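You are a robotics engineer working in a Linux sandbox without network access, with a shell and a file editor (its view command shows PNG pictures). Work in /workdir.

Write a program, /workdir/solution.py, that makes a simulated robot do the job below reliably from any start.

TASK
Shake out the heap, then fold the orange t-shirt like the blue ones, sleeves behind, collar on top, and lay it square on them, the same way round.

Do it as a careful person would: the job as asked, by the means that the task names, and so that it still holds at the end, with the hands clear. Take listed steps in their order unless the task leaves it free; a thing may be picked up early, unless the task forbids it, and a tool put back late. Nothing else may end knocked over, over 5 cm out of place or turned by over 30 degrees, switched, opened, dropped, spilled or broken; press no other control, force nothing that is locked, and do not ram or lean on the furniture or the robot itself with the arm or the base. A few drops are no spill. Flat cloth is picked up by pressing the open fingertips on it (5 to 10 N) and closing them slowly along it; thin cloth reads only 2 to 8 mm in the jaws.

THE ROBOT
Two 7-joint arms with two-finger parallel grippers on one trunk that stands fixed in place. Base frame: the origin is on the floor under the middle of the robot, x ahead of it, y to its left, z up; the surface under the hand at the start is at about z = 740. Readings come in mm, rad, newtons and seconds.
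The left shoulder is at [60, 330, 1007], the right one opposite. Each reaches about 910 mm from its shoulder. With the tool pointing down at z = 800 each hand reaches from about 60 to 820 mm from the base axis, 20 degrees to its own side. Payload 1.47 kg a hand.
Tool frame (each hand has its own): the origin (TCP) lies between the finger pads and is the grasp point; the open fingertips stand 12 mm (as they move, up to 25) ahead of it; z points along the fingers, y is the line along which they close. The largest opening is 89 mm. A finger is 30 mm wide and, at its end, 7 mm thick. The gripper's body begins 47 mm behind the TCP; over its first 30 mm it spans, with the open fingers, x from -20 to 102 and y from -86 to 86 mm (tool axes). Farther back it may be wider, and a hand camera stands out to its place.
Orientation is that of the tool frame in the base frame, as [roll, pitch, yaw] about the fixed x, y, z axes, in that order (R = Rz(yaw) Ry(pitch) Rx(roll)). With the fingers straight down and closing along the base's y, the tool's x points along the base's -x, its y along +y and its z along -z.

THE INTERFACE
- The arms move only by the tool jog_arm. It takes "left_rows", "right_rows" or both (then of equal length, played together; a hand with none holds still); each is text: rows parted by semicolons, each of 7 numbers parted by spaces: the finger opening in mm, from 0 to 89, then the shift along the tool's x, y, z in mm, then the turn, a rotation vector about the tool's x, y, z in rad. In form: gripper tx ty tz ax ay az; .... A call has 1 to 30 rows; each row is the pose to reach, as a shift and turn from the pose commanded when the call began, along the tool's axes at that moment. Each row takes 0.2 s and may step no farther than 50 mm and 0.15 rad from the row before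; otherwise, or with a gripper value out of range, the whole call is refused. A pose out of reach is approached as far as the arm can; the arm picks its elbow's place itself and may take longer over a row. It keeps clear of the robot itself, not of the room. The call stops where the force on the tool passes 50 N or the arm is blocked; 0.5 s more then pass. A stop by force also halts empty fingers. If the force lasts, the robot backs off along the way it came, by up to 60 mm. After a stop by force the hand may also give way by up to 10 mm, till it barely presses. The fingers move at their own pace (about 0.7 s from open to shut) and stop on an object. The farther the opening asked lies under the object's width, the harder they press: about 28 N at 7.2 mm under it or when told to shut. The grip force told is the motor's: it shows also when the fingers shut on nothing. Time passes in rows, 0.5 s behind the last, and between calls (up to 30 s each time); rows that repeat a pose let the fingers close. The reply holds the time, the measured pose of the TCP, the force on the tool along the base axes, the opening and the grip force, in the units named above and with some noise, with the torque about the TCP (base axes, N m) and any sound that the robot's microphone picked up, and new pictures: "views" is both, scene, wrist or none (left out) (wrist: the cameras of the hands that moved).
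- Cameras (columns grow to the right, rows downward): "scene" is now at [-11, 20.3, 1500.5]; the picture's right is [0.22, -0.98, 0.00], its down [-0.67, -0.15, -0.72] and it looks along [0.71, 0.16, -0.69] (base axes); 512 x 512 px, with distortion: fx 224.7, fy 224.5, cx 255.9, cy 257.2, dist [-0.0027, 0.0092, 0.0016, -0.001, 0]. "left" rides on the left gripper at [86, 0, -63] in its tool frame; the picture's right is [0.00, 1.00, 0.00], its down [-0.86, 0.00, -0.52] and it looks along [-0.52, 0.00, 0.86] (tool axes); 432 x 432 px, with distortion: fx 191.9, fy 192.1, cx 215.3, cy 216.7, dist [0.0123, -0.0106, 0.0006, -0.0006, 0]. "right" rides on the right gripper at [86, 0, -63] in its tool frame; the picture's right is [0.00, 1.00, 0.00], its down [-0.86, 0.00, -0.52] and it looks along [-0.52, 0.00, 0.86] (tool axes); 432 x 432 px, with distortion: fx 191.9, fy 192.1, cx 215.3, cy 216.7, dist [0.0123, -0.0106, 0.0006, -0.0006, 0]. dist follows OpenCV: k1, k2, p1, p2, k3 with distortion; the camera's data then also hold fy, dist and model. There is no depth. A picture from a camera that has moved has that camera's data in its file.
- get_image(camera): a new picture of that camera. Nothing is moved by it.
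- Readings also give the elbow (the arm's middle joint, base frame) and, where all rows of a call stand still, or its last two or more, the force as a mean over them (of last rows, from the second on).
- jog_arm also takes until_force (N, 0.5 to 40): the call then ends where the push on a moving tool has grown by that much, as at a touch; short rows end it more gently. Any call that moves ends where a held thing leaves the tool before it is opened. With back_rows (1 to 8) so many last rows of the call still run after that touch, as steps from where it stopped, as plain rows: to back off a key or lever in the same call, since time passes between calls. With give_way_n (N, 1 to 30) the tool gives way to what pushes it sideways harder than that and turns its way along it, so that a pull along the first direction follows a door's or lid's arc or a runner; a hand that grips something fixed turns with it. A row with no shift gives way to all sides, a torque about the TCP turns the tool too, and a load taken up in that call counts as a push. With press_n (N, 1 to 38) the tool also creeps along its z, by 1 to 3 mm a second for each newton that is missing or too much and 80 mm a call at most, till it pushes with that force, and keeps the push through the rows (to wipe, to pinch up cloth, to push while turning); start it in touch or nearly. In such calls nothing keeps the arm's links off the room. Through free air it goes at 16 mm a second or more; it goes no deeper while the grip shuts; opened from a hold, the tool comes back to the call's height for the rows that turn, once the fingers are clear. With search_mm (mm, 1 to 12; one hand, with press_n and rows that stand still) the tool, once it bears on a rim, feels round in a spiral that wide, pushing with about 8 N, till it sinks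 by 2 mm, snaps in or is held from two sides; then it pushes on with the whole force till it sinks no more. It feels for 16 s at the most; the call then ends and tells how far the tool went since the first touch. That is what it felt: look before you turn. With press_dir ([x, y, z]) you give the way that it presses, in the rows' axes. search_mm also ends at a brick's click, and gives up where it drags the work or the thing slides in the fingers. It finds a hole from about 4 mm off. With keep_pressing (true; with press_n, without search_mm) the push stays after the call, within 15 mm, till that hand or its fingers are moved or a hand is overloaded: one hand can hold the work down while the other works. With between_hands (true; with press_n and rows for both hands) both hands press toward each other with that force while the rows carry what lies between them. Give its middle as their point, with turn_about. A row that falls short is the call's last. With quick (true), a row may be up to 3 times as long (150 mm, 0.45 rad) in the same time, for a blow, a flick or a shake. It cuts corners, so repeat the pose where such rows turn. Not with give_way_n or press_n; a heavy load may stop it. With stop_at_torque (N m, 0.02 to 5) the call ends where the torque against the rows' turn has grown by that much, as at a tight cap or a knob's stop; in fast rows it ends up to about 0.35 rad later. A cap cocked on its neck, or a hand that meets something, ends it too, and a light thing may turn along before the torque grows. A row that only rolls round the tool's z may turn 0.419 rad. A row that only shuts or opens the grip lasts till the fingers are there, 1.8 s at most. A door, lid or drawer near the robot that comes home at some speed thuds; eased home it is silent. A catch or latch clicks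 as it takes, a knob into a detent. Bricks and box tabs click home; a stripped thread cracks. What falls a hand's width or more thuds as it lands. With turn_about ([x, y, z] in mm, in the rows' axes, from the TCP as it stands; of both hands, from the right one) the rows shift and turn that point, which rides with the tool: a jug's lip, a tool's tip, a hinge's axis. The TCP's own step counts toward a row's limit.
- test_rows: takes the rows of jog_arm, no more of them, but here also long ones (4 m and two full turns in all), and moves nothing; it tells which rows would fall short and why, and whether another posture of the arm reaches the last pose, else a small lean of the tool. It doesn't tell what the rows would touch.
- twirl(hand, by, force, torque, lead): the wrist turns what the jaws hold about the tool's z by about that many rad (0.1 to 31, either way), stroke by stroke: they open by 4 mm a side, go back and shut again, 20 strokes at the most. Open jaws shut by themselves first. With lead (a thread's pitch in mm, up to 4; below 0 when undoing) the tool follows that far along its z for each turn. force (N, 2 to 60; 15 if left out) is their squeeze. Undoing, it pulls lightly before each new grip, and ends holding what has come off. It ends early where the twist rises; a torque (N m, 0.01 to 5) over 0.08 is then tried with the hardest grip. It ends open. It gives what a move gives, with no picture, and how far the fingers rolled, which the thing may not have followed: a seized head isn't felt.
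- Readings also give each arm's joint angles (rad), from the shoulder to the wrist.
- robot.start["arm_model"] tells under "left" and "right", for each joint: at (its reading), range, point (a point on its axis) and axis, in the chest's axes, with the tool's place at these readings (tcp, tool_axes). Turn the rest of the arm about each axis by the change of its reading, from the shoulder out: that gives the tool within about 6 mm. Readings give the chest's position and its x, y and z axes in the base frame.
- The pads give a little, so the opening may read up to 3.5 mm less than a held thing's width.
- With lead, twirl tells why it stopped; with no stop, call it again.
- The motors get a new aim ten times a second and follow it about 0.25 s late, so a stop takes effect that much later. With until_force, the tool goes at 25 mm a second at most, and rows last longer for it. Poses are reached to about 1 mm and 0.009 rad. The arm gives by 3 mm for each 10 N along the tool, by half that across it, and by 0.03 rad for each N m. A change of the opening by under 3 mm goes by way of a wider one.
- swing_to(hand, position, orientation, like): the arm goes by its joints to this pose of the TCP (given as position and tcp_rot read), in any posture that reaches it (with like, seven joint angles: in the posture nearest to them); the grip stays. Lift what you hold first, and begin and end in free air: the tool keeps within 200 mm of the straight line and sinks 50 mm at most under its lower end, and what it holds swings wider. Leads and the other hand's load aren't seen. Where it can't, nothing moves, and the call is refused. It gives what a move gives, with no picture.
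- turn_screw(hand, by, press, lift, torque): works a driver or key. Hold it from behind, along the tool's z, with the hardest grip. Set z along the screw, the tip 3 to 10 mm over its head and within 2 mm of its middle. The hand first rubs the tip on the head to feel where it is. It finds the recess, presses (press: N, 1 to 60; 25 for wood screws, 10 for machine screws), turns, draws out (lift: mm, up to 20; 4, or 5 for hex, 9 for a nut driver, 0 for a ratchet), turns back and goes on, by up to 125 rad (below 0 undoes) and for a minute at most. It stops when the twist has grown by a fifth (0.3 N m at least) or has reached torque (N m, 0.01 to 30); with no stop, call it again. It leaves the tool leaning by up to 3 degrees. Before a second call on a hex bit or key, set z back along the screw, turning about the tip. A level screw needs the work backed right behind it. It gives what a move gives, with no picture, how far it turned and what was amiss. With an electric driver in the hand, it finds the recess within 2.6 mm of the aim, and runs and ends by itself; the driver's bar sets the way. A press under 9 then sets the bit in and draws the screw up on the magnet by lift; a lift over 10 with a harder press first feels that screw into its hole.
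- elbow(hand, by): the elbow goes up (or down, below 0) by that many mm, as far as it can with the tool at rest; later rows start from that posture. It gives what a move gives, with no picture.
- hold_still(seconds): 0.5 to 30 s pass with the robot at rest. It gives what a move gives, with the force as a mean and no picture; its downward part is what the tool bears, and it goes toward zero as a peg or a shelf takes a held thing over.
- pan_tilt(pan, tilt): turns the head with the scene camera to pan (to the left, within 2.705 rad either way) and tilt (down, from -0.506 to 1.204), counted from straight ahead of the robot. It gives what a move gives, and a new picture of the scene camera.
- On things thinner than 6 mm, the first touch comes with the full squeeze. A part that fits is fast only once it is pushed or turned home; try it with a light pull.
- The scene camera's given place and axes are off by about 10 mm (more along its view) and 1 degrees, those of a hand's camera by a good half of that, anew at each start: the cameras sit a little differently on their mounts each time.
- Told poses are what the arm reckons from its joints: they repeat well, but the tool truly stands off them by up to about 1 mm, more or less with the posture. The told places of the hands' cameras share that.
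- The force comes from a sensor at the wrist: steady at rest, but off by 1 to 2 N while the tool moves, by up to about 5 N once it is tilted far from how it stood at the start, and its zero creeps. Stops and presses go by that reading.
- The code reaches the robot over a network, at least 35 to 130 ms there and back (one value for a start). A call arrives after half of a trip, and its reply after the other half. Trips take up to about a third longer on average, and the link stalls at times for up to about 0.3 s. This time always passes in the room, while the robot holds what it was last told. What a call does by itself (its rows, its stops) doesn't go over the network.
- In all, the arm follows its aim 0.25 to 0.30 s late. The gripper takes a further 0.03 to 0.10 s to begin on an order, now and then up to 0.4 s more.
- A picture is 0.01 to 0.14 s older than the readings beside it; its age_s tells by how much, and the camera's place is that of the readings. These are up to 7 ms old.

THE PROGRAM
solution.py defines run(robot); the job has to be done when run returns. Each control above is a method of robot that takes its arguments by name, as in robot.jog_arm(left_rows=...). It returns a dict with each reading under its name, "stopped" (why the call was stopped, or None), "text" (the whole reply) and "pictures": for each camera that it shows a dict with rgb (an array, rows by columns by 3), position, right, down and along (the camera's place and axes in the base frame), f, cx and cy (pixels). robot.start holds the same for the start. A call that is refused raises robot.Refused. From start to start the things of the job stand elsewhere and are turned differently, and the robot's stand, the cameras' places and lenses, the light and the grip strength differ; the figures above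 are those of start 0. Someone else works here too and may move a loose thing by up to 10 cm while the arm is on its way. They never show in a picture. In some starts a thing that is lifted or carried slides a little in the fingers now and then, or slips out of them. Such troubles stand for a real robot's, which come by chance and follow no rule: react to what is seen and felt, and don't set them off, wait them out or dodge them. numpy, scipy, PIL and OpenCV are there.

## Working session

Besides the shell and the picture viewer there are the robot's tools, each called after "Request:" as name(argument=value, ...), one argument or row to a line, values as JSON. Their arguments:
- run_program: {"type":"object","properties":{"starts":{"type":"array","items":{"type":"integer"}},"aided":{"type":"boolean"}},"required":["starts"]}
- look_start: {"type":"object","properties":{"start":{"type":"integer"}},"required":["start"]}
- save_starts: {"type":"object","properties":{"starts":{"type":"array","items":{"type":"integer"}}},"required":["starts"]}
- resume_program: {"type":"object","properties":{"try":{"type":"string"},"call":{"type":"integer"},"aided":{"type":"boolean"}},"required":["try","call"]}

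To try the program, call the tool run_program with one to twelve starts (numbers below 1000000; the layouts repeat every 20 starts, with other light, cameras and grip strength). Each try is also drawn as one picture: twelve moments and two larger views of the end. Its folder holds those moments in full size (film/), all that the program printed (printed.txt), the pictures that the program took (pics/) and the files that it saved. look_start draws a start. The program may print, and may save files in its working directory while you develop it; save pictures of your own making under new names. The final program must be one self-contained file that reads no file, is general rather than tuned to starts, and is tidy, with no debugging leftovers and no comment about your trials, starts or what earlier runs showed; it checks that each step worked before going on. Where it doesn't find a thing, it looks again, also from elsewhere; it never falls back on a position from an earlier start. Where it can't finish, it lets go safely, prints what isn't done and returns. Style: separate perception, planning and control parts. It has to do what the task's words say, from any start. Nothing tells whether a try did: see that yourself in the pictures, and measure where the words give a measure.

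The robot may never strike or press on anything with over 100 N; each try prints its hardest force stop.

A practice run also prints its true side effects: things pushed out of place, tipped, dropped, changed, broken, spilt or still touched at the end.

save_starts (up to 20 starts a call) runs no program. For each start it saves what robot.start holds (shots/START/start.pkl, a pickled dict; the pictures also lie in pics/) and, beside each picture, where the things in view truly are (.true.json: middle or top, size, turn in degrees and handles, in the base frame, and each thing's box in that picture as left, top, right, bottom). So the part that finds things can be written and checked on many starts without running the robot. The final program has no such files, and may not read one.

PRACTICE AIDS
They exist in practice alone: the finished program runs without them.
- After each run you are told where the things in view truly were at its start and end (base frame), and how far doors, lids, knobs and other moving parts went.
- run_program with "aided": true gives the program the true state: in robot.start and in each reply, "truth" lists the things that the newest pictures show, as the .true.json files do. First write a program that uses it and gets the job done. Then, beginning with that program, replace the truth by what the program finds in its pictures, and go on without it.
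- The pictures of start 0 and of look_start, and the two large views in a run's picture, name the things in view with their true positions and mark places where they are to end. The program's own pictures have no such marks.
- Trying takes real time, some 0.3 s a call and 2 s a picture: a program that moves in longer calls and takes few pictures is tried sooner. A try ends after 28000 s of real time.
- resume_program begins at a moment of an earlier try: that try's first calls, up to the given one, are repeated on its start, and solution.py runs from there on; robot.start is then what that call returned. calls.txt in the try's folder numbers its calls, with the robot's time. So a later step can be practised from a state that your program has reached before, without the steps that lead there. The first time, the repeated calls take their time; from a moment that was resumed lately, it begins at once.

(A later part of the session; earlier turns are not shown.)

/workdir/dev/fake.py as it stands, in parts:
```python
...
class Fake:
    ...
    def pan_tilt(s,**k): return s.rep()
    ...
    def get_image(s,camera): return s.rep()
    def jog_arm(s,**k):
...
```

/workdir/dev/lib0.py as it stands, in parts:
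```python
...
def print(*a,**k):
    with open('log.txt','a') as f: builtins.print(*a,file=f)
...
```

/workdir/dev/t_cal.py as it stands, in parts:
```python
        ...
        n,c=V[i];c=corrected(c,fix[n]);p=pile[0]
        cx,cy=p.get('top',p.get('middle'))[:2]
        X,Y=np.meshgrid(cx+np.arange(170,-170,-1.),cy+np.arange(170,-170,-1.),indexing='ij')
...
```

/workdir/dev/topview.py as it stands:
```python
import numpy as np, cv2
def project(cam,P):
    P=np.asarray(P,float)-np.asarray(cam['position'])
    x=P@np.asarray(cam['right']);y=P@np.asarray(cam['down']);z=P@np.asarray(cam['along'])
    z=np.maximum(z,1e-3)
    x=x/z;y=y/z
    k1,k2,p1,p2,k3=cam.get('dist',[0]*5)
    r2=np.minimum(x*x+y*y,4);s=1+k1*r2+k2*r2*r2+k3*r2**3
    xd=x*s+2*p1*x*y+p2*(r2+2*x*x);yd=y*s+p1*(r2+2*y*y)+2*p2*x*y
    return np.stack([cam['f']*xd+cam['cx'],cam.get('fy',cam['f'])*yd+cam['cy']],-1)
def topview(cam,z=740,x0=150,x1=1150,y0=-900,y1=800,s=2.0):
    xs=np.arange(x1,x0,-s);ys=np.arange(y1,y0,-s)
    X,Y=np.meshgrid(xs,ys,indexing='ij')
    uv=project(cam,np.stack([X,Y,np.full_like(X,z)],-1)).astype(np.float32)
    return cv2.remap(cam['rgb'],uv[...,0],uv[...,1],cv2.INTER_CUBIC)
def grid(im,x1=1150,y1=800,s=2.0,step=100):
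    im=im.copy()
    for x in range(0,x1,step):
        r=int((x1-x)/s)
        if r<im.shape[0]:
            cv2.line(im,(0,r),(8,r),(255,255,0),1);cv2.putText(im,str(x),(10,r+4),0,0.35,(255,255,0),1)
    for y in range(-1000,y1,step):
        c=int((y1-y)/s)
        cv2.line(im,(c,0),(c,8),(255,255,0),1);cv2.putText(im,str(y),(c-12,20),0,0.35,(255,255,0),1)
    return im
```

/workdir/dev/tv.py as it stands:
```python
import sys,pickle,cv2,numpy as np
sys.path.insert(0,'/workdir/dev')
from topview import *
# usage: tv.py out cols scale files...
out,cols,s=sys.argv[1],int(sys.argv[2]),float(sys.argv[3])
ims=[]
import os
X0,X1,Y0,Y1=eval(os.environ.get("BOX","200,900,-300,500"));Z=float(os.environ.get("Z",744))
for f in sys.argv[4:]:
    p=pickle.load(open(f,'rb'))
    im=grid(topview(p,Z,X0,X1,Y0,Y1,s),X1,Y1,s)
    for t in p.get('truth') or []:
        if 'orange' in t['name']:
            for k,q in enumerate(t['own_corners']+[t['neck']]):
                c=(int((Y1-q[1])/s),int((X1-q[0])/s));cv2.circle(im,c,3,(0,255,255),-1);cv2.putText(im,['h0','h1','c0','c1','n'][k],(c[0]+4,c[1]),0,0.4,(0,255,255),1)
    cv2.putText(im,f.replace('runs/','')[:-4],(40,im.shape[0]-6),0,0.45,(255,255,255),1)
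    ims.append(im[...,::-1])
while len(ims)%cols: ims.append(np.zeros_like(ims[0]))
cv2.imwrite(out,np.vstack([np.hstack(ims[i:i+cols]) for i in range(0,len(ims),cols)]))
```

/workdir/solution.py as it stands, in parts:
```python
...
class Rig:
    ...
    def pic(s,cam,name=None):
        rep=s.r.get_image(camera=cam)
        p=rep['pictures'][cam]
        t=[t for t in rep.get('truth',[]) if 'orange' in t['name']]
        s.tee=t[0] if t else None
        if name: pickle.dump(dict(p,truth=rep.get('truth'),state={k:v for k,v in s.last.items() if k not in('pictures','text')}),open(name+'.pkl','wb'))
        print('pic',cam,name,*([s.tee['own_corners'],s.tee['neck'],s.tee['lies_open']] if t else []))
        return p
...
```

```bash
cd /workdir; sed -i "s/cx,cy=p.get('top',p.get('middle'))\[:2\]/cx,cy=p['centre'][:2]/" dev/t_cal.py; python3 dev/t_cal.py
```

```text
n 1644 2357 rms 0.28 table [ 296.226 1088.139 -692.65   504.605    0.001] [888, 68, 226, 462]
[[ -0.0015   0.0076  -0.0045  -3.1707   3.0493 -10.8175]
 [ -0.0067  -0.0015   0.013    1.0995  -3.0921   2.506 ]
 [  0.0098   0.0184   0.0122   5.6722  -4.7634   8.2651]]
0.2815091609954834
[0, 1, 4, 5, 8] [np.float64(6.4), np.float64(3.1), np.float64(2.5)]
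[0, 1, 6, 7, 8] [np.float64(7.6), np.float64(3.7), np.float64(4.0)]
[0, 1, 2, 3, 8] [np.float64(6.8), np.float64(3.2), np.float64(4.1)]
[6, 7, 8] [np.float64(7.3), np.float64(5.3), np.float64(4.5)]
[{'name': 'folded club t-shirt', 'centre': [468.0, -341.0, 771.0], 'size': [215.0, 244.0, 21.0], 'yaw': -84.0, 'tilt': 0, 'foot_top_z': [761.0, 781.0]}, {'name': 'folded club t-shirt', 'centre': [478.0, -334.0, 750.0], 'size': [215.0, 244.0, 21.0], 'yaw': -85.0, 'tilt': 0, 'foot_top_z': [738.0, 762.0]}]
n 1679 2257 rms 0.2 table [ 295.937 1090.897 -694.152  502.303    0.002] [908, 75, 226, 470]
[[ 0.0013  0.0074 -0.0004 -0.1208  1.4856 -6.6233]
 [-0.0014 -0.0037  0.0068  0.7712 -2.1474  3.8886]
 [-0.0225  0.0071  0.0015 -1.3831  8.9779 -8.9242]]
0.2163867950439453
[0, 1, 4, 5, 8] [np.float64(2.8), np.float64(1.9), np.float64(1.4)]
[0, 1, 6, 7, 8] [np.float64(4.5), np.float64(2.0), np.float64(2.4)]
[0, 1, 2, 3, 8] [np.float64(4.7), np.float64(1.7), np.float64(3.1)]
[6, 7, 8] [np.float64(7.0), np.float64(6.7), np.float64(5.9)]
[{'name': 'folded club t-shirt', 'centre': [610.0, -345.0, 771.0], 'size': [215.0, 244.0, 21.0], 'yaw': -62.0, 'tilt': 0, 'foot_top_z': [761.0, 781.0]}, {'name': 'folded club t-shirt', 'centre': [615.0, -340.0, 750.0], 'size': [215.0, 244.0, 21.0], 'yaw': -63.0, 'tilt': 0, 'foot_top_z': [738.0, 762.0]}]
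n 1687 2278 rms 0.25 table [ 294.36  1088.444 -692.908  505.748    0.002] [907, 57, 249, 474]
[[ -0.0119   0.0045  -0.0076   0.1597   2.3294  15.8   ]
 [  0.0055  -0.0022  -0.0001   0.1906   1.0091   9.0812]
 [ -0.0064   0.0186   0.0004  -8.6405  -4.3354 -14.4684]]
0.25926637649536133
[0, 1, 4, 5, 8] [np.float64(2.7), np.float64(7.7), np.float64(5.0)]
[0, 1, 6, 7, 8] [np.float64(11.7), np.float64(10.3), np.float64(5.7)]
[0, 1, 2, 3, 8] [np.float64(11.7), np.float64(7.3), np.float64(4.8)]
[6, 7, 8] [np.float64(14.6), np.float64(6.7), np.float64(3.5)]
[{'name': 'folded club t-shirt', 'centre': [629.0, -395.0, 771.0], 'size': [215.0, 244.0, 21.0], 'yaw': -104.0, 'tilt': 0, 'foot_top_z': [761.0, 781.0]}, {'name': 'folded club t-shirt', 'centre': [635.0, -400.0, 750.0], 'size': [215.0, 244.0, 21.0], 'yaw': -106.0, 'tilt': 0, 'foot_top_z': [738.0, 762.0]}]
```

View /workdir/pics/a.png

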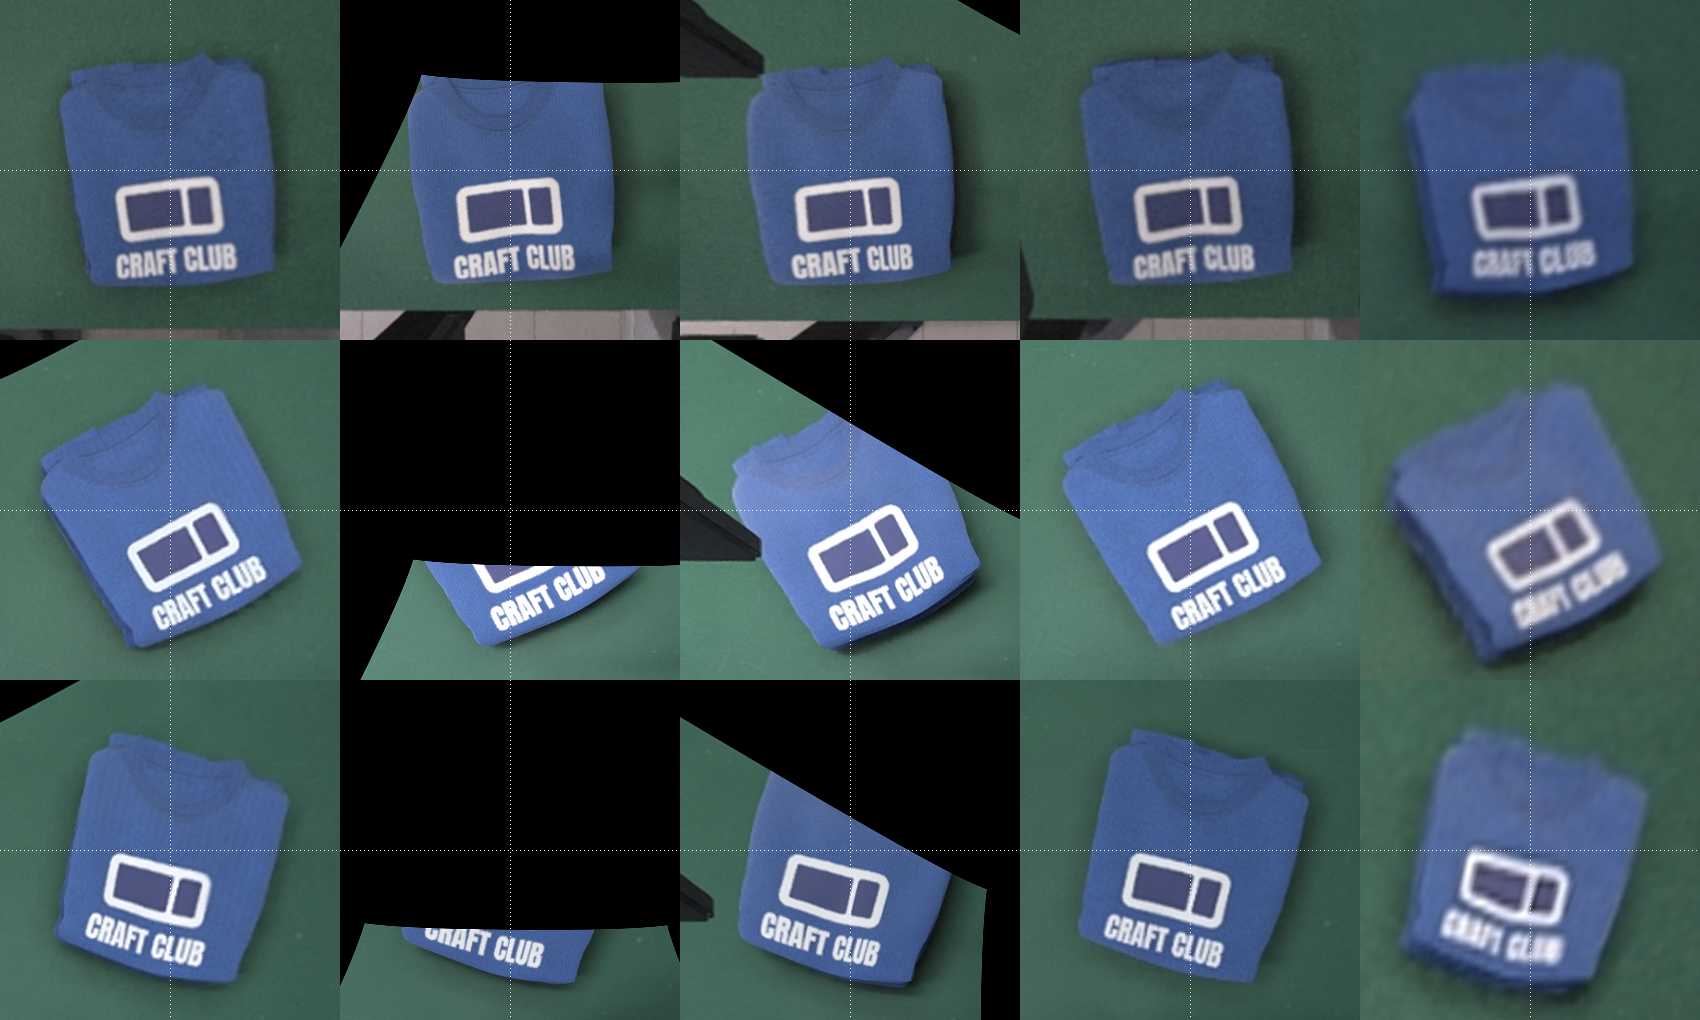

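```bash
cd /workdir; ls runs/006_start12/*.pkl runs/007_start12/*.pkl runs/008_start12/*.pkl | xargs -n1 basename | tr '\n' ' '; BOX="260,880,-200,400" python3 dev/tv.py pics/a.png 4 1.3 runs/006_start12/flat_left.pkl runs/007_start12/left_done.pkl runs/007_start12/right_done.pkl runs/008_start12/half.pkl
```

```text
flat.pkl flat_left.pkl hang.pkl laid.pkl pinch_left.pkl pinch_right.pkl rel.pkl left_done.pkl lefthem.pkl lefthem_held.pkl leftsleeve.pkl leftsleeve_held.pkl right_done.pkl righthem.pkl righthem_held.pkl rightsleeve.pkl rightsleeve_held.pkl end.pkl end_scene.pkl half.pkl half_held.pkl packet_hang.pkl packet_laid.pkl packet_over.pkl packet_pinch.pkl pinch_left.pkl pinch_right.pkl 
```

View /workdir/pics/a.png

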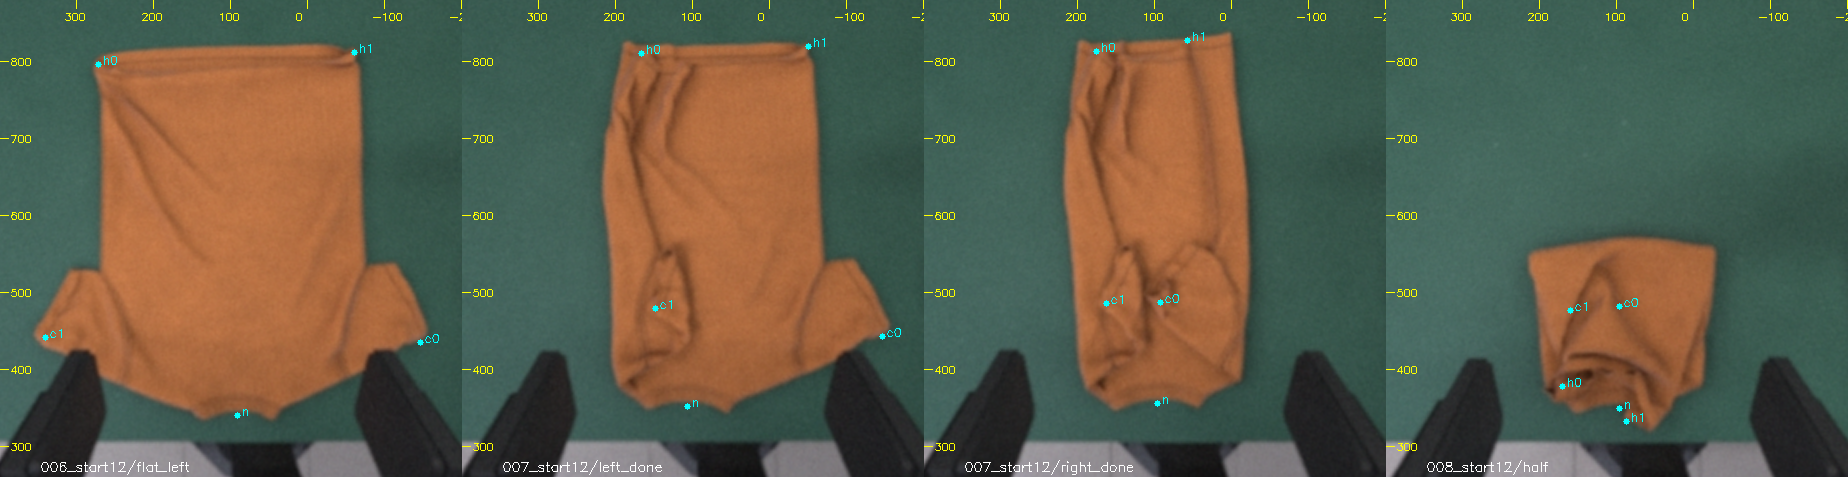

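```bash
cd /workdir; python3 - <<'EOF'
import json,numpy as np
for i in range(20):
    T=json.load(open(f'shots/{i}/pics/000_scene.true.json'))['things']
    p=[t for t in T if 'folded' in t['name']]
    p=max(p,key=lambda t:t['centre'][2]);c=np.array(p['centre'][:2]);a=np.radians(p['yaw']+90);v=np.array([np.cos(a),np.sin(a)]);u=np.array([-v[1],v[0]])
    L=np.array([60,330]);R=np.array([60,-330])
    print(i,c,round(np.degrees(a)),'farL',int(np.linalg.norm(c+118*v+88*u-L)),'nearL',int(np.linalg.norm(c-118*v+88*u-L)),'farR',int(np.linalg.norm(c+118*v-88*u-R)),'nearR',int(np.linalg.norm(c-118*v-88*u-R)))
EOF
```

```text
0 [ 642. -403.] -2 farL 956 nearL 793 farR 716 nearR 486
1 [ 623. -328.] 20 farL 837 nearL 746 farR 705 nearR 497
2 [ 542. -481.] 17 farL 896 nearL 835 farR 652 nearR 478
3 [ 610. -345.] 28 farL 818 nearL 767 farR 696 nearR 509Traceback (most recent call last):
  File "<stdin>", line 5, in <module>
ValueError: max() iterable argument is empty
```

```bash
cd /workdir; python3 - <<'EOF'
import json,numpy as np,glob
for i in range(20):
    T=sum([json.load(open(f))['things'] for f in glob.glob(f'shots/{i}/pics/*.true.json')],[])
    p=[t for t in T if 'folded' in t['name']]
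    if not p: print(i,'none');continue
    p=max(p,key=lambda t:t['centre'][2]);c=np.array(p['centre'][:2]);a=np.radians(p['yaw']+90);v=np.array([np.cos(a),np.sin(a)]);u=np.array([-v[1],v[0]])
    L=np.array([60,330]);R=np.array([60,-330])
    print(i,c,round(np.degrees(a)),'farL',int(np.linalg.norm(c+118*v+88*u-L)),'nearL',int(np.linalg.norm(c-118*v+88*u-L)),'farR',int(np.linalg.norm(c+118*v-88*u-R)),'nearR',int(np.linalg.norm(c-118*v-88*u-R)))
EOF
```

```text
0 [ 642. -403.] -2 farL 956 nearL 793 farR 716 nearR 486
1 [ 623. -328.] 20 farL 837 nearL 746 farR 705 nearR 497
2 [ 542. -481.] 17 farL 896 nearL 835 farR 652 nearR 478
3 [ 610. -345.] 28 farL 818 nearL 767 farR 696 nearR 509
4 none
5 [ 654. -297.] 31 farL 814 nearL 758 farR 740 nearR 547
6 [ 484. -407.] 6 farL 830 nearL 725 farR 571 nearR 361
7 [ 485. -415.] 12 farL 821 nearL 742 farR 577 nearR 381
8 [ 496. -298.] -14 farL 808 nearL 617 farR 535 nearR 301
9 [ 629. -395.] -14 farL 971 nearL 774 farR 685 nearR 450
10 [ 606. -380.] -10 farL 934 nearL 749 farR 665 nearR 430
11 [ 499. -374.] -24 farL 889 nearL 682 farR 539 nearR 305
12 [ 468. -341.] 6 farL 769 nearL 658 farR 541 nearR 319
13 [ 654. -325.] -3 farL 917 nearL 738 farR 712 nearR 477
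14 [ 619. -405.] 6 farL 921 nearL 788 farR 701 nearR 483
15 [ 605. -436.] -6 farL 963 nearL 796 farR 684 nearR 455
16 [ 565. -374.] -12 farL 905 nearL 720 farR 621 nearR 385
17 [ 575. -312.] -15 farL 877 nearL 675 farR 614 nearR 379
18 [ 510. -322.] -20 farL 849 nearL 645 farR 543 nearR 310
19 [ 500. -377.] -23 farL 889 nearL 685 farR 542 nearR 308
```

```bash
mkdir -p /workdir/src; cd /workdir; cat > src/a_geom.py <<'EOF'
"""Shake out a heaped t-shirt, fold it like the ones on the pile and lay it on them.

Lengths are in mm and angles in rad, in the robot's base frame.  On a shirt, u runs
across it from its middle line and v runs from the top of the neck towards the hem.
"""
from collections import namedtuple

import cv2
import numpy as np
from scipy import ndimage
from scipy.optimize import least_squares, minimize
from scipy.spatial.transform import Rotation

HANDS = ('left', 'right')
SIDE = {'left': 1, 'right': -1}
OTHER = {'left': 'right', 'right': 'left'}
TABLE_Z = 740.0


def unit(vector):
    vector = np.asarray(vector, float)
    return vector / max(np.linalg.norm(vector), 1e-9)


def perp(vector):
    return np.array([-vector[1], vector[0]], float)


def heading(vector):
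    return np.arctan2(vector[1], vector[0])


def direction(angle):
    return np.array([np.cos(angle), np.sin(angle)])


def wrap(angle):
    return (angle + np.pi) % (2 * np.pi) - np.pi


def distance(a, b):
    return np.linalg.norm(np.asarray(a, float) - b, axis=-1)


def at(xy, z):
    return np.array([xy[0], xy[1], z], float)


class Frame:
    """A shirt's (u, v) axes on the table: where its neck is and which way its hem lies."""

    def __init__(self, origin, angle):
        self.origin, self.angle = np.asarray(origin, float), angle
        self.v = direction(angle)
        self.u = perp(self.v)

    def world(self, uv):
        return self.origin + np.asarray(uv, float) @ np.array([self.u, self.v])

    def local(self, xy):
        return (np.asarray(xy, float) - self.origin) @ np.array([self.u, self.v]).T


EOF
cat > src/b_camera.py <<'EOF'
# ---------------------------------------------------------------------------------------
# Perception: cameras
# ---------------------------------------------------------------------------------------

class View:
    """One picture with its camera; `fix` is the turn and shift of the camera on its mount."""

    def __init__(self, name, picture, fix=(0,) * 6):
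        self.name, self.rgb = name, picture['rgb']
        axes = np.array([picture['right'], picture['down'], picture['along']], float).T
        self.position = np.asarray(picture['position'], float) + axes @ np.asarray(fix[3:], float)
        self.axes = axes @ Rotation.from_rotvec(fix[:3]).as_matrix()
        self.focal = np.array([picture['f'], picture.get('fy', picture['f'])])
        self.centre = np.array([picture['cx'], picture['cy']])
        self.dist = np.asarray(picture.get('dist', [0] * 5), float)

    def slopes(self, points):
        """Tangents of the angles to the right of and below the optical axis."""
        local = (np.asarray(points, float) - self.position) @ self.axes
        return np.clip(local[..., :2] / np.maximum(local[..., 2:], 1e-3), -1.7, 1.7)

    def project(self, points):
        x, y = np.moveaxis(self.slopes(points), -1, 0)
        k1, k2, p1, p2, k3 = self.dist
        r2 = x * x + y * y
        gain = 1 + r2 * (k1 + r2 * (k2 + r2 * k3))
        bent = np.stack([x * gain + 2 * p1 * x * y + p2 * (r2 + 2 * x * x),
                         y * gain + 2 * p2 * x * y + p1 * (r2 + 2 * y * y)], -1)
        return bent * self.focal + self.centre

    def rays(self, pixels):
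        normal = ((np.asarray(pixels, float) - self.centre) / self.focal).reshape(-1, 1, 2)
        slopes = cv2.undistortPoints(normal, np.eye(3), self.dist).reshape(-1, 2)
        return np.c_[slopes, np.ones(len(slopes))] @ self.axes.T


def channels(rgb):
    return np.moveaxis(rgb.astype(np.float32), -1, 0)


def is_orange(rgb):
    r, g, b = channels(rgb)
    return (r > 1.25 * g) & (r > 1.6 * b) & (r > 45) & (g > 0.9 * b)


def is_green(rgb):
    r, g, b = channels(rgb)
    return (g - 0.7 * r - 0.3 * b > 0.12 * g) & (g > 0.93 * b) & (g > 12)


def is_blue(rgb):
    r, g, b = channels(rgb)
    return (b > 1.2 * g) & (b > 1.45 * r) & (b > 35)


def is_white(rgb, cloth_red):
    """The print's white, judged against the brightness of the cloth round it."""
    r, g, b = channels(rgb)
    return (b > 0.62 * r) & (g > 0.72 * r) & (r > 0.62 * cloth_red)


def largest_blob(mask):
    labels, count = ndimage.label(mask)
    if count == 0:
        return mask
    return labels == 1 + np.argmax(np.bincount(labels.ravel())[1:])


def table_rim(rgb):
    """Sub-pixel points on the outline of the green table top."""
    smooth = cv2.GaussianBlur(rgb.astype(np.float32), (0, 0), 0.8)
    greenness = smooth @ np.array([-0.7, 1.0, -0.3], np.float32)
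    mask = cv2.morphologyEx(is_green(smooth).astype(np.uint8), cv2.MORPH_OPEN, np.ones((5, 5)))
    offsets = np.arange(-4, 4.1, 0.5)
    found = [np.zeros((0, 2))]
    for contour in cv2.findContours(mask, cv2.RETR_EXTERNAL, cv2.CHAIN_APPROX_NONE)[0]:
        points = contour[:, 0].astype(float)
        if len(points) < 200:
            continue
        normals = (np.roll(points, -5, 0) - np.roll(points, 5, 0))[:, ::-1] * [-1, 1]
        normals /= np.linalg.norm(normals, axis=1, keepdims=True) + 1e-9
        inside = (points.min(1) > 6) & (points.max(1) < len(mask) - 7)
        points, normals = points[inside][::3], normals[inside][::3]
        probes = points[:, None] + normals[:, None] * offsets[:, None]
        profile = ndimage.map_coordinates(greenness, [probes[..., 1], probes[..., 0]], order=1)
        inner, outer = profile[:, :3].mean(1), profile[:, -3:].mean(1)
        clean = (inner > 8) & (outer < 0.4 * inner) & (outer > -0.5 * inner)
        share = (profile - outer[:, None])[clean] / (inner - outer)[clean, None]
        found.append(points[clean] + normals[clean] * (0.5 * share.sum(1) - 4.25)[:, None])
    return np.vstack(found)


def calibrate(views):
    """Mounting errors of all cameras, from the table's outline being one flat rectangle.

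    Returns the fix of each camera and the table's near, far, right and left edge.
    """
    names = HANDS + ('scene',)
    spread = np.array([[0.008] * 3 + [4, 4, 8]] * 2 + [[0.014] * 3 + [8, 8, 16]])
    rims = [(view, table_rim(view.rgb)) for view in views]
    rims = [(view, view.rays(rim) @ view.axes) for view, rim in rims if len(rim) > 10]

    def on_table(x):
        fixes = dict(zip(names, x[:18].reshape(3, 6) * spread))
        points, pixel = [], []
        for view, local in rims:
            fix = fixes[view.name]
            rays = local @ (view.axes @ Rotation.from_rotvec(fix[:3]).as_matrix()).T
            eye = view.position + view.axes @ fix[3:]
            fall = np.maximum(-rays[:, 2], 0.05)
            depth = (eye[2] - TABLE_Z) / fall
            points.append(eye[:2] + rays[:, :2] * depth[:, None])
            pixel.append(depth * np.linalg.norm(rays, axis=1) / fall / view.focal[0])
        along = direction(x[22])
        return np.vstack(points) @ np.array([along, perp(along)]).T, np.concatenate(pixel)

    points, _ = on_table(np.zeros(23))
    edges = []
    for axis in (0, 1):
        low, high = np.percentile(points[:, axis], [0.5, 99.5])
        edges += [np.median(points[abs(points[:, axis] - end) < 45, axis]) for end in (low, high)]
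    x = np.r_[np.zeros(18), edges, 0]
    for gate in (40, 15, 6):
        points, pixel = on_table(x)
        gaps = abs(points[:, [0, 0, 1, 1]] - x[18:22])
        edge = gaps.argmin(1)
        near = np.flatnonzero(gaps.min(1) < gate * np.maximum(1, pixel / 3))

        def residuals(x):
            miss = (on_table(x)[0][near, edge[near] // 2] - x[18 + edge[near]]) / pixel[near]
            soft = gate / 8
            robust = np.sign(miss) * soft * np.sqrt(np.log1p((miss / soft) ** 2))
            return np.r_[robust, 0.8 * x[:18], (x[18:22] - edges) / 200, x[22] / 0.2]

        x = least_squares(residuals, x, x_scale=np.r_[np.ones(18), [5] * 4, 0.005], max_nfev=15).x
    return dict(zip(names, x[:18].reshape(3, 6) * spread)), x[18:22]


EOF
cat > src/c_map.py <<'EOF'
# ---------------------------------------------------------------------------------------
# Perception: the table from above
# ---------------------------------------------------------------------------------------

CELL = 2.0
MAP_ORIGIN = np.array([200.0, -720.0])
MAP_SHAPE = (440, 680)
MAP_XY = MAP_ORIGIN + CELL * np.moveaxis(np.indices(MAP_SHAPE), 0, -1)


def rectify(view, z):
    """The picture laid on the level plane z, and the cells that the camera sees there."""
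    points = np.dstack([MAP_XY, np.full(MAP_SHAPE, z)])
    pixels = view.project(points).astype(np.float32)
    seen = (pixels.min(-1) > 1) & (pixels.max(-1) < len(view.rgb) - 2)
    rgb = cv2.remap(view.rgb, pixels[..., 0], pixels[..., 1], cv2.INTER_LINEAR)
    if view.name in HANDS:
        below = view.slopes(points)[..., 1]
        plain = is_orange(rgb) | is_green(rgb) | is_blue(rgb)
        fingers = ndimage.binary_dilation(seen & ~plain & (below > 0.1), iterations=2)
        seen &= ~fingers & (below < 0.68)
    return rgb, seen


def outline(mask):
    """The outer boundary of the largest blob, as points on the table."""
    contours = cv2.findContours(mask.astype(np.uint8), cv2.RETR_EXTERNAL, cv2.CHAIN_APPROX_NONE)[0]
    if not contours:
        return np.zeros((0, 2))
    return MAP_ORIGIN + CELL * max(contours, key=cv2.contourArea)[:, 0, ::-1]


class TopView:
    """What lies on the table, from one or more views; the earlier views take precedence."""

    def __init__(self, views, z=TABLE_Z + 4):
        self.rgb = np.zeros(MAP_SHAPE + (3,), np.uint8)
        self.seen = np.zeros(MAP_SHAPE, bool)
        for view in views:
            rgb, seen = rectify(view, z)
            self.rgb[seen & ~self.seen] = rgb[seen & ~self.seen]
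            self.seen |= seen
        orange = largest_blob(ndimage.binary_opening(is_orange(self.rgb)))
        self.cloth, self.print = orange, np.zeros(MAP_SHAPE, bool)
        if orange.any():
            hull = cv2.convexHull(np.argwhere(orange)[:, ::-1].astype(np.int32))
            within = cv2.fillConvexPoly(np.zeros(MAP_SHAPE, np.uint8), hull, 1) > 0
            white = within & is_white(self.rgb, np.median(self.rgb[orange][:, 0]))
            white &= ~is_green(self.rgb)
            closed = ndimage.binary_closing(orange | white, iterations=2)
            self.cloth = largest_blob(ndimage.binary_fill_holes(closed))
            self.print = white & self.cloth
        self.points = MAP_XY[self.cloth]
        self.outline = outline(self.cloth)
        self.area = len(self.points) * CELL ** 2

    def edge(self, near, outward, span=45, half_width=15):
        """Where the cloth ends, going outward along a finger's track through `near`."""
        along = (self.points - near) @ outward
        track = (abs((self.points - near) @ perp(outward)) < half_width) & (abs(along) < span)
        if track.sum() < 12 or along[track].max() > span - 2 * CELL:
            return None
        return near + outward * (np.sort(along[track])[-3] + CELL / 2)

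    def extreme(self, outward, near=None, radius=80):
        """The point of the outline that stands out farthest in a direction."""
        points = self.outline
        if near is not None and (distance(points, near) < radius).any():
            points = points[distance(points, near) < radius]
        along = points @ outward
        return points[along > along.max() - 2.5].mean(0)


# ---------------------------------------------------------------------------------------
# Perception: the shirt and the pile
# ---------------------------------------------------------------------------------------

NECK, SHOULDER, CUFF_TOP = (52, 0), (171, 52), (249, 96)
CUFF_LOW, ARMPIT, HEM = (207, 188), (171, 190), (171, 485)
HALF_SHIRT = np.array([(20, 10), NECK, (62, 14), SHOULDER, CUFF_TOP, CUFF_LOW, ARMPIT, HEM], float)
SHIRT = np.vstack([HALF_SHIRT, HALF_SHIRT[::-1] * [-1, 1]])
SHIRT_AREA = cv2.contourArea(SHIRT.astype(np.float32))


def draw(polygons, shrink=1):
    """A mask of the map's cells inside any of the polygons."""
    canvas = np.zeros((MAP_SHAPE[0] // shrink, MAP_SHAPE[1] // shrink), np.uint8)
    for polygon in polygons:
        if len(polygon) > 2:
            cells = (polygon - MAP_ORIGIN)[:, ::-1] / (CELL * shrink)
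            cv2.fillPoly(canvas, [np.round(cells * 16).astype(np.int32)], 1, shift=4)
    return canvas > 0


def overlap(a, b):
    return np.count_nonzero(a & b) / max(np.count_nonzero(a | b), 1)


def refine(cost, guess, steps, rounds=150):
    guess = np.asarray(guess, float)
    simplex = np.vstack([guess, guess + np.diag(steps)])
    best = minimize(cost, guess, method='Nelder-Mead',
                    options={'initial_simplex': simplex, 'maxfev': rounds, 'xatol': 0.05})
    return best.fun, best.x


def fit_outline(mask, polygon, angles):
    """The frame in which a polygon covers a mask best, and how well it does."""
    middle = MAP_XY[mask].mean(0)
    moments = cv2.moments(polygon.astype(np.float32))
    centroid = np.array([moments['m10'], moments['m01']]) / moments['m00']

    def frame(x):
        return Frame(Frame(x[:2], x[2]).world(-centroid), x[2])

    def cost(x):
        return -overlap(mask, draw([frame(x).world(polygon)]))

    guesses = sorted((np.r_[middle, angle] for angle in angles), key=cost)[:2]
    score, best = min((refine(cost, guess, [8, 8, 0.06]) for guess in guesses), key=lambda r: r[0])
    return frame(best), -score


EOF
cat > src/e_control.py <<'EOF'
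# ---------------------------------------------------------------------------------------
# Control: the arms
# ---------------------------------------------------------------------------------------

TIP = 25.0                      # the shut fingertips stand this far ahead of the TCP
WRIST_TO_TIP = 271.6
SHOULDERS = {hand: np.array([60.0, 330.0 * SIDE[hand], 1007.0]) for hand in HANDS}
DOWNWARD = Rotation.from_matrix(np.diag([-1.0, 1.0, -1.0]))

Goal = namedtuple('Goal', 'tip yaw grip lean', defaults=(None,) * 4)
Goal.__doc__ = """Where the fingertips go; `lean` is the way and angle that they point off straight down.

What is left out stays as it is, but a new place without a lean means an upright hand.
"""


def pointing(lean):
    angle = np.linalg.norm(lean)
    return np.r_[np.asarray(lean) * np.sinc(angle / np.pi), -np.cos(angle)]


def stretch(hand, tip, axis):
    """How far the arm is stretched with the tool along `axis`, as a share of its reach."""
    wrist = np.asarray(tip) - WRIST_TO_TIP * axis - SHOULDERS[hand]
    along = wrist @ axis
    return np.hypot(np.linalg.norm(wrist - along * axis) - 76, along) / 625


def tool_rotation(hand, state):
    """The tool's turn for (x, y, z, yaw, lean x, lean y), leaning outward as reach needs."""
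    wanted = Rotation.from_rotvec([state[5], -state[4], 0]) * Rotation.from_euler('z', state[3]) * DOWNWARD
    axis = wanted.apply([0, 0, 1.0])
    if stretch(hand, state[:3], axis) < 1:
        return wanted
    hinge = at(-perp(unit(state[:2] - SHOULDERS[hand][:2])), 0)
    angles = np.arange(0, 1.7, 0.01)[:, None]
    axes = (axis * np.cos(angles) + np.cross(hinge, axis) * np.sin(angles)
            + hinge * (hinge @ axis) * (1 - np.cos(angles)))
    needs = np.array([stretch(hand, state[:3], leant) for leant in axes])
    least = np.argmax(needs < 1) if needs.min() < 1 else needs.argmin()
    return Rotation.from_rotvec(hinge * angles[least]) * wanted


class Arms:
    """Moves both hands along lists of goals and keeps the latest readings."""

    def __init__(self, robot):
        self.robot, self.readings = robot, dict(robot.start)
        self.grip = {hand: round(self.width(hand)) if self.width(hand) > 20 else 0 for hand in HANDS}
        self.state, self.rotation = {}, {}
        for hand in HANDS:
            self.adopt(hand, SIDE[hand] * (self.readings[hand + '_joint angles'][6] + 2.6))

    def width(self, hand):
        return self.readings[hand + '_width']

    def force(self, hand):
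        return np.array(self.readings[hand + '_ft_force'])

    def turn(self, hand):
        return Rotation.from_euler('xyz', self.readings[hand + '_tcp_rot'])

    def tip(self, hand):
        return np.array(self.readings[hand + '_position']) + self.turn(hand).apply([0, 0, TIP])

    def adopt(self, hand, yaw_near):
        """Take the measured pose as the commanded one."""
        rotation = self.rotation[hand] = self.turn(hand)
        axis = rotation.apply([0, 0, 1.0])
        lean = unit(axis[:2]) * np.arccos(np.clip(-axis[2], -1, 1))
        yaw = heading((Rotation.from_rotvec([-lean[1], lean[0], 0]) * rotation).apply([-1.0, 0, 0]))
        self.state[hand] = np.r_[self.tip(hand), yaw_near + wrap(yaw - yaw_near), lean]

    def path(self, goals, step, turn):
        """Rows of (state, rotation, grip) for each hand, played together."""
        state = {hand: self.state[hand] for hand in goals}
        grip = dict(self.grip)
        rows = {hand: [] for hand in goals}
        shares = np.linspace(0, 1, 9)
        for leg in range(max(map(len, goals.values()))):
            ends, cost = {}, np.full(len(shares) - 1, 1e-9)
            for hand, way in goals.items():
                goal, end = way[min(leg, len(way) - 1)], state[hand].copy()
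                if goal.tip is not None:
                    end[:3], end[4:] = goal.tip, 0
                if goal.yaw is not None:
                    end[3] = goal.yaw
                if goal.lean is not None:
                    end[4:] = goal.lean
                if goal.grip is not None:
                    grip[hand] = goal.grip
                ends[hand] = end
                turns = Rotation.concatenate(
                    [tool_rotation(hand, state[hand] + (end - state[hand]) * s) for s in shares])
                cost = np.maximum(cost, (turns[:-1].inv() * turns[1:]).magnitude() / turn)
                cost = np.maximum(cost, distance(end[:3], state[hand][:3]) / len(cost) / step)
            total = np.r_[0, np.cumsum(cost)]
            count = max(1, int(np.ceil(total[-1] - 1e-4)))
            for share in np.interp(np.arange(1, count + 1) / count * total[-1], total, shares):
                for hand in goals:
                    between = state[hand] + (ends[hand] - state[hand]) * share
                    rows[hand].append((between, tool_rotation(hand, between), grip[hand]))
            state = ends
        return rows

    def row_text(self, hand, rows):
        back = self.rotation[hand].inv()
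        start = self.state[hand][:3] - self.rotation[hand].apply([0, 0, TIP])
        numbers = [[grip, *back.apply(state[:3] - rotation.apply([0, 0, TIP]) - start),
                    *(back * rotation).as_rotvec()] for state, rotation, grip in rows]
        return '; '.join(' '.join(f'{n:.4f}' for n in row) for row in numbers)

    def move(self, goals, step=45.0, **options):
        """Follow the goals of each hand at `step` mm a row; tells whether all were reached."""
        quick = step > 45
        if quick:
            options['quick'] = True
        rows = self.path(goals, step, 0.36 if quick else 0.125)
        for first in range(0, len(next(iter(rows.values()))), 30):
            part = {hand: way[first:first + 30] for hand, way in rows.items()}
            texts = {hand + '_rows': self.row_text(hand, way) for hand, way in part.items()}
            reply = self.robot.jog_arm(**texts, **options)
            self.readings.update(reply)
            reached = not reply['stopped']
            for hand, way in part.items():
                state, self.rotation[hand], self.grip[hand] = way[-1]
                self.state[hand] = state.copy()
                if (self.rotation[hand].inv() * self.turn(hand)).magnitude() > 0.04:
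                    self.adopt(hand, state[3])
                    reached = False
                elif 'press_n' in options:
                    give = 0.3 * abs(self.force(hand)[2]) * self.rotation[hand].apply([0, 0, 1.0])
                    self.state[hand][:3] = self.tip(hand) + give
                elif reply['stopped'] or distance(state[:3], self.tip(hand)) > 6:
                    self.state[hand][:3] = self.tip(hand)
                    reached = False
            if not reached:
                return False
        return True


EOF
```

```text
(no output)
```

```bash
cd /workdir; cat > src/f_skills.py <<'EOF'
# ---------------------------------------------------------------------------------------
# Control: looking, pinching and letting go
# ---------------------------------------------------------------------------------------

EMPTY_JAWS = 0.9
PINCH_FORCE = 7
Grasp = namedtuple('Grasp', 'edge inward depth thickness yaw', defaults=(18, 3, None))
Grasp.__doc__ = 'A pinch of the last `depth` mm of cloth at `edge`, closing along `inward`.'


class Setback(Exception):
    """A step did not work, and the shirt has to be looked at afresh."""


def closing_yaw(hand, way):
    """The yaw near the middle of the wrist's range at which the jaws close along `way`."""
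    yaw = heading(way) - np.pi / 2
    return yaw + np.pi * np.round((SIDE[hand] * (np.pi + 0.3) - yaw) / np.pi)


def level_lean(hand, tip, closing):
    """The least lean that reaches `tip` and keeps both fingertips at one height."""
    way = perp(closing)
    way *= np.sign(way @ (tip[:2] - SHOULDERS[hand][:2]))
    for angle in np.arange(0, 0.9, 0.02):
        if stretch(hand, tip, pointing(way * angle)) < 0.99:
            return way * angle
    return None


class Hands:
    """The robot's basic skills with cloth."""

    def __init__(self, robot):
        self.robot, self.arms = robot, Arms(robot)
        self.fixes = {name: np.zeros(6) for name in HANDS + ('scene',)}
        self.table = None

    def view(self, name):
        return View(name, self.robot.get_image(camera=name)['pictures'][name], self.fixes[name])

    def parked(self, hand):
        return Goal((400, 400 * SIDE[hand], 1050), np.pi * SIDE[hand], 40)

    def calibrate(self):
        self.robot.pan_tilt(pan=0.0, tilt=0.8)
        views = []
        for (x, y, z), yaw, lean in (((430, 350, 1060), 0.5, 0), ((400, 400, 900), 1, 0.1),
                                     ((430, 380, 920), 1.5, 0), ((520, 350, 1060), 1, 0.45)):
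            self.arms.move({hand: [Goal((x, y * SIDE[hand], z), yaw * np.pi * SIDE[hand], 89, (lean, 0))]
                            for hand in HANDS}, step=120)
            views += [self.view(hand) for hand in HANDS]
        self.fixes, self.table = calibrate(views + [self.view('scene')])

    def look(self, centre, height=480, hand=None, z=TABLE_Z + 4):
        """The table round `centre`, seen from `height` above it by a hand's camera."""
        hand = hand or ('left' if centre[1] > -40 else 'right')
        tip = (np.clip(centre[0] - 55 - 0.1 * height, 300, 600), centre[1], TABLE_Z + height - 112)
        self.arms.move({hand: [Goal(tip, np.pi * SIDE[hand], 89, (0.35, 0))],
                        OTHER[hand]: [self.parked(OTHER[hand])]}, step=120)
        return TopView([self.view(hand)], z)

    def holds(self, hand):
        return self.arms.width(hand) > EMPTY_JAWS

    def pinch(self, grasps, floor=TABLE_Z, margin=14):
        """Pinch up the cloth's edge, with the outer finger sweeping in along the bare table."""
        poses = {}
        for hand, grasp in grasps.items():
            lean = level_lean(hand, at(grasp.edge + grasp.inward * 10, floor), grasp.inward)
            if lean is None:
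                raise Setback('the cloth is out of reach')
            yaw = closing_yaw(hand, grasp.inward) if grasp.yaw is None else grasp.yaw
            poses[hand] = yaw, lean, grasp.depth + margin + 7

        def goal(hand, edge, height, shut=0.0):
            grasp, (yaw, lean, opening) = grasps[hand], poses[hand]
            sine = np.sin(np.linalg.norm(lean))
            opening *= 1 - shut
            xy = edge + grasp.inward * (grasp.depth - opening / 2) + unit(lean) * min(25 * sine, 10)
            return Goal(at(xy, floor + 15 * sine + height), yaw, opening, lean)

        if not self.arms.move({hand: [goal(hand, grasp.edge, 60)] for hand, grasp in grasps.items()}, step=100):
            raise Setback('the hand could not get over the cloth')
        edges = {}
        for hand, grasp in grasps.items():
            close_up = TopView([self.view(hand)], floor + grasp.thickness)
            edges[hand] = close_up.edge(grasp.edge, -grasp.inward)
            if edges[hand] is None:
                raise Setback('the cloth is not where it was')
        self.arms.move({hand: [goal(hand, edges[hand], 20), goal(hand, edges[hand], grasp.thickness)]
                        for hand, grasp in grasps.items()}, step=40)
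        strokes = (0, 0.04, 0.28, 0.52, 0.76, 0.92, 1)
        self.arms.move({hand: [goal(hand, edges[hand], grasp.thickness, shut) for shut in strokes]
                        for hand, grasp in grasps.items()}, press_n=PINCH_FORCE)
        return edges

    def let_go(self, away, opening=22, slide=30):
        """Open a little and draw each hand out level, which strokes the pinched edge flat."""
        goals = {}
        for hand, way in away.items():
            tip, lean = self.arms.state[hand][:3], self.arms.state[hand][4:]
            goals[hand] = [Goal(tip + at(way * along, up), None, opening, lean)
                           for along, up in ((2, 1), (4, 2), (slide / 2, 2), (slide, 3), (slide + 10, 45))]
        self.arms.move(goals, step=45)

    def turn_over(self, moves, rise=0.3, tilt=0.55):
        """Carry pinched edges over in an arc; `moves` has each hand's end point and yaw."""
        goals = {}
        for hand, (end, yaw) in moves.items():
            start = self.arms.state[hand]
            chord = end - start[:3]
            goals[hand] = []
            for angle in np.linspace(0, np.pi, 6)[1:]:
                share = (1 - np.cos(angle)) / 2
                height = rise * np.linalg.norm(chord) * np.sin(angle) + 10 * (share < 1)
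                lean = start[4:] * (1 - share) - unit(chord[:2]) * tilt * share
                goals[hand].append(Goal(start[:3] + chord * share + [0, 0, height],
                                        start[3] + (yaw - start[3]) * share, None, lean))
        return self.arms.move(goals, step=35)


EOF
cat > dev/hooks.py <<'EOF'
import pickle, time, os, builtins
def log(*a):
    with open('log.txt','a') as f: builtins.print(*a,file=f)
np.set_printoptions(suppress=True,precision=1,linewidth=200)
STD=('time_s','left_','right_','chest','head','left joints','right joints','truth')
class Spy:
    def __init__(s,r): s.r=r; s.start=r.start; s.Refused=r.Refused; s.n=0; s.t0=time.time(); s.hands=None; s.tee=None; s.truth=None
    def __getattr__(s,name):
        f=getattr(s.r,name)
        def call(**k):
            rep=f(**k); s.n+=1
            import sys
            fr=sys._getframe(1);st=[]
            while fr and len(st)<4:
                if fr.f_code.co_name not in('move','view','<listcomp>','<dictcomp>'): st.append(fr.f_code.co_name)
                if fr.f_code.co_name=='run': break
                fr=fr.f_back
            if name=='get_image':
                c=k['camera'];s.truth=rep.get('truth')
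                pickle.dump(dict(rep['pictures'][c],name=c,truth=rep.get('truth'),fix=s.hands.fixes[c] if s.hands else np.zeros(6),tag='/'.join(st)),open(f'{s.n:03d}_{c}.pkl','wb'))
                t=[t for t in rep.get('truth') or [] if 'orange' in t['name']]
                s.tee=t[0] if t else s.tee
                log(s.n,'pic',c,'/'.join(st[:3]),*([t[0]['own_corners'],t[0]['neck'],t[0]['lies_open']] if t else []))
            elif 'left_position' in rep:
                def tip(h): return np.round(np.array(rep[h+'_position'])+Rotation.from_euler('xyz',rep[h+'_tcp_rot']).apply([0,0,25])).astype(int).tolist()
                log(s.n,f"[{time.time()-s.t0:.0f}s sim {rep['time_s']:.1f}]",'/'.join(st[:3]),*[f"{h[0]}:{tip(h)} w{rep[h+'_width']} F{rep[h+'_ft_force']}" for h in HANDS if name!='jog_arm' or h+'_rows' in k],*[x[:140] for x in rep['text'].split('\n') if not x.startswith(STD)])
            else: log(s.n,name,rep['text'][:400])
            return rep
        return call
def dev_hands(robot,cached=True):
    spy=Spy(robot);hands=Hands(spy);spy.hands=hands
    pic=robot.get_image(camera='scene')['pictures']['scene'];spy.n+=1
    fn=f"/workdir/dev/cal/{pic['f']:.2f}_{pic['cx']:.2f}.pkl"
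    if cached and os.path.exists(fn): hands.fixes,hands.table=pickle.load(open(fn,'rb'))
    else:
        hands.calibrate()
        try: pickle.dump((hands.fixes,hands.table),open(fn,'wb'))
        except Exception as e: log('nosave',e)
    log('cal',hands.table,{k:np.r_[v[:3]*1000,v[3:]] for k,v in hands.fixes.items()})
    return hands
EOF
mkdir -p dev/cal; chmod 777 dev/cal
cat > dev/go.sh <<'EOF'
cd /workdir; cat src/*.py dev/hooks.py dev/$1.py > solution.py; python3 -m pyflakes solution.py 2>/dev/null | head; python3 -c "import solution"; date
EOF
cat > dev/core.py <<'EOF'
import glob,pickle,sys,os
exec(''.join(open(f).read() for f in sorted(glob.glob('/workdir/src/*.py'))))
np.set_printoptions(suppress=True,precision=1,linewidth=200)
def load(f):
    p=pickle.load(open(f,'rb'));name=p.get('name') or ('scene' if len(p['rgb'])==512 else 'left')
    v=View(name,p,p.get('fix',np.zeros(6)));v.truth=p.get('truth') or [];v.tag=p.get('tag','');return v
class Canvas:
    def __init__(s,v,box,scale,z=744,label=''):
        s.box,s.s=box,scale;x0,x1,y0,y1=box
        X,Y=np.meshgrid(np.arange(x1,x0,-scale),np.arange(y1,y0,-scale),indexing='ij')
        uv=v.project(np.dstack([X,Y,X*0+z])).astype(np.float32)
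        s.im=cv2.remap(v.rgb,uv[...,0],uv[...,1],cv2.INTER_CUBIC)
        for x in range(0,1200,100):
            r=int((x1-x)/scale);cv2.line(s.im,(0,r),(6,r),(255,255,0));cv2.putText(s.im,str(x),(8,r+4),0,0.35,(255,255,0))
        for y in range(-800,800,100):
            c=int((y1-y)/scale);cv2.line(s.im,(c,0),(c,6),(255,255,0));cv2.putText(s.im,str(y),(c-12,18),0,0.35,(255,255,0))
        cv2.putText(s.im,label,(40,s.im.shape[0]-6),0,0.42,(255,255,255))
    def px(s,P): P=np.atleast_2d(P);return np.c_[(s.box[3]-P[:,1])/s.s,(s.box[1]-P[:,0])/s.s].round().astype(np.int32)
    def poly(s,P,c=(255,255,255)):
        if len(P): cv2.polylines(s.im,[s.px(P)],True,c,1)
    def dot(s,p,t='',c=(0,255,255)):
        q=tuple(int(a) for a in s.px(np.asarray(p)[:2])[0]);cv2.circle(s.im,q,2,c,-1);cv2.putText(s.im,t,(q[0]+4,q[1]),0,0.4,c)
    def truth(s,v):
        for t in v.truth:
            if 'orange' in t['name']:
                for q,n in zip(t['own_corners']+[t['neck']],['h','h','c','c','n']): s.dot(q,n)
def sheet(ims,cols,out='/workdir/pics/a.png'):
    H=max(i.shape[0] for i in ims);W=max(i.shape[1] for i in ims)
    ims=[cv2.copyMakeBorder(i,0,H-i.shape[0]+1,0,W-i.shape[1]+1,0) for i in ims]
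    while len(ims)%cols: ims.append(np.zeros_like(ims[0]))
    cv2.imwrite(out,np.vstack([np.hstack(ims[i:i+cols]) for i in range(0,len(ims),cols)])[...,::-1])
EOF
cat > dev/tv.py <<'EOF'
# tv.py cols scale files... ; env BOX, Z, TAG (filter), RAW=size, FIT=1
from core import *
box=eval(os.environ.get('BOX','250,900,-220,430'));z=float(os.environ.get('Z',744));ims=[]
for f in sys.argv[3:]:
    v=load(f)
    if not any(v.tag.startswith(t) for t in os.environ.get('TAG','').split(',')): continue
    lab=f.split('runs/')[-1][:-4].replace('start','')
    if os.environ.get('RAW'):
        n=int(os.environ['RAW']);im=cv2.resize(v.rgb,(n,n),interpolation=cv2.INTER_CUBIC);cv2.putText(im,lab,(4,14),0,0.42,(255,255,0));ims.append(im);continue
    b=box
    if os.environ.get('AUTO'):
        t=TopView([v],z);m=(t.points.max(0)+t.points.min(0))/2 if t.area else (550,100);r=float(os.environ['AUTO']);b=(m[0]-r,m[0]+r,m[1]-r,m[1]+r)
    c=Canvas(v,b,float(sys.argv[2]),z,lab);c.truth(v)
    if os.environ.get('FIT'):
        t=TopView([v],z);c.poly(t.outline,(0,0,0));fr,s=fit_outline(t.cloth,SHIRT,np.arange(0,6.28,0.17));c.poly(fr.world(SHIRT));print(lab,fr.origin,round(fr.angle,2),round(s,3),t.print.sum())
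    ims.append(c.im)
sheet(ims,int(sys.argv[1]))
EOF
FIT=1 python3 dev/tv.py 2 0.9 runs/006_start12/flat_left.pkl runs/006_start12/flat.pkl
```

```text
006_12/flat_left [341.8  94.8] 0.02 0.95 102
006_12/flat [317.1 107.5] 0.05 0.959 319
```

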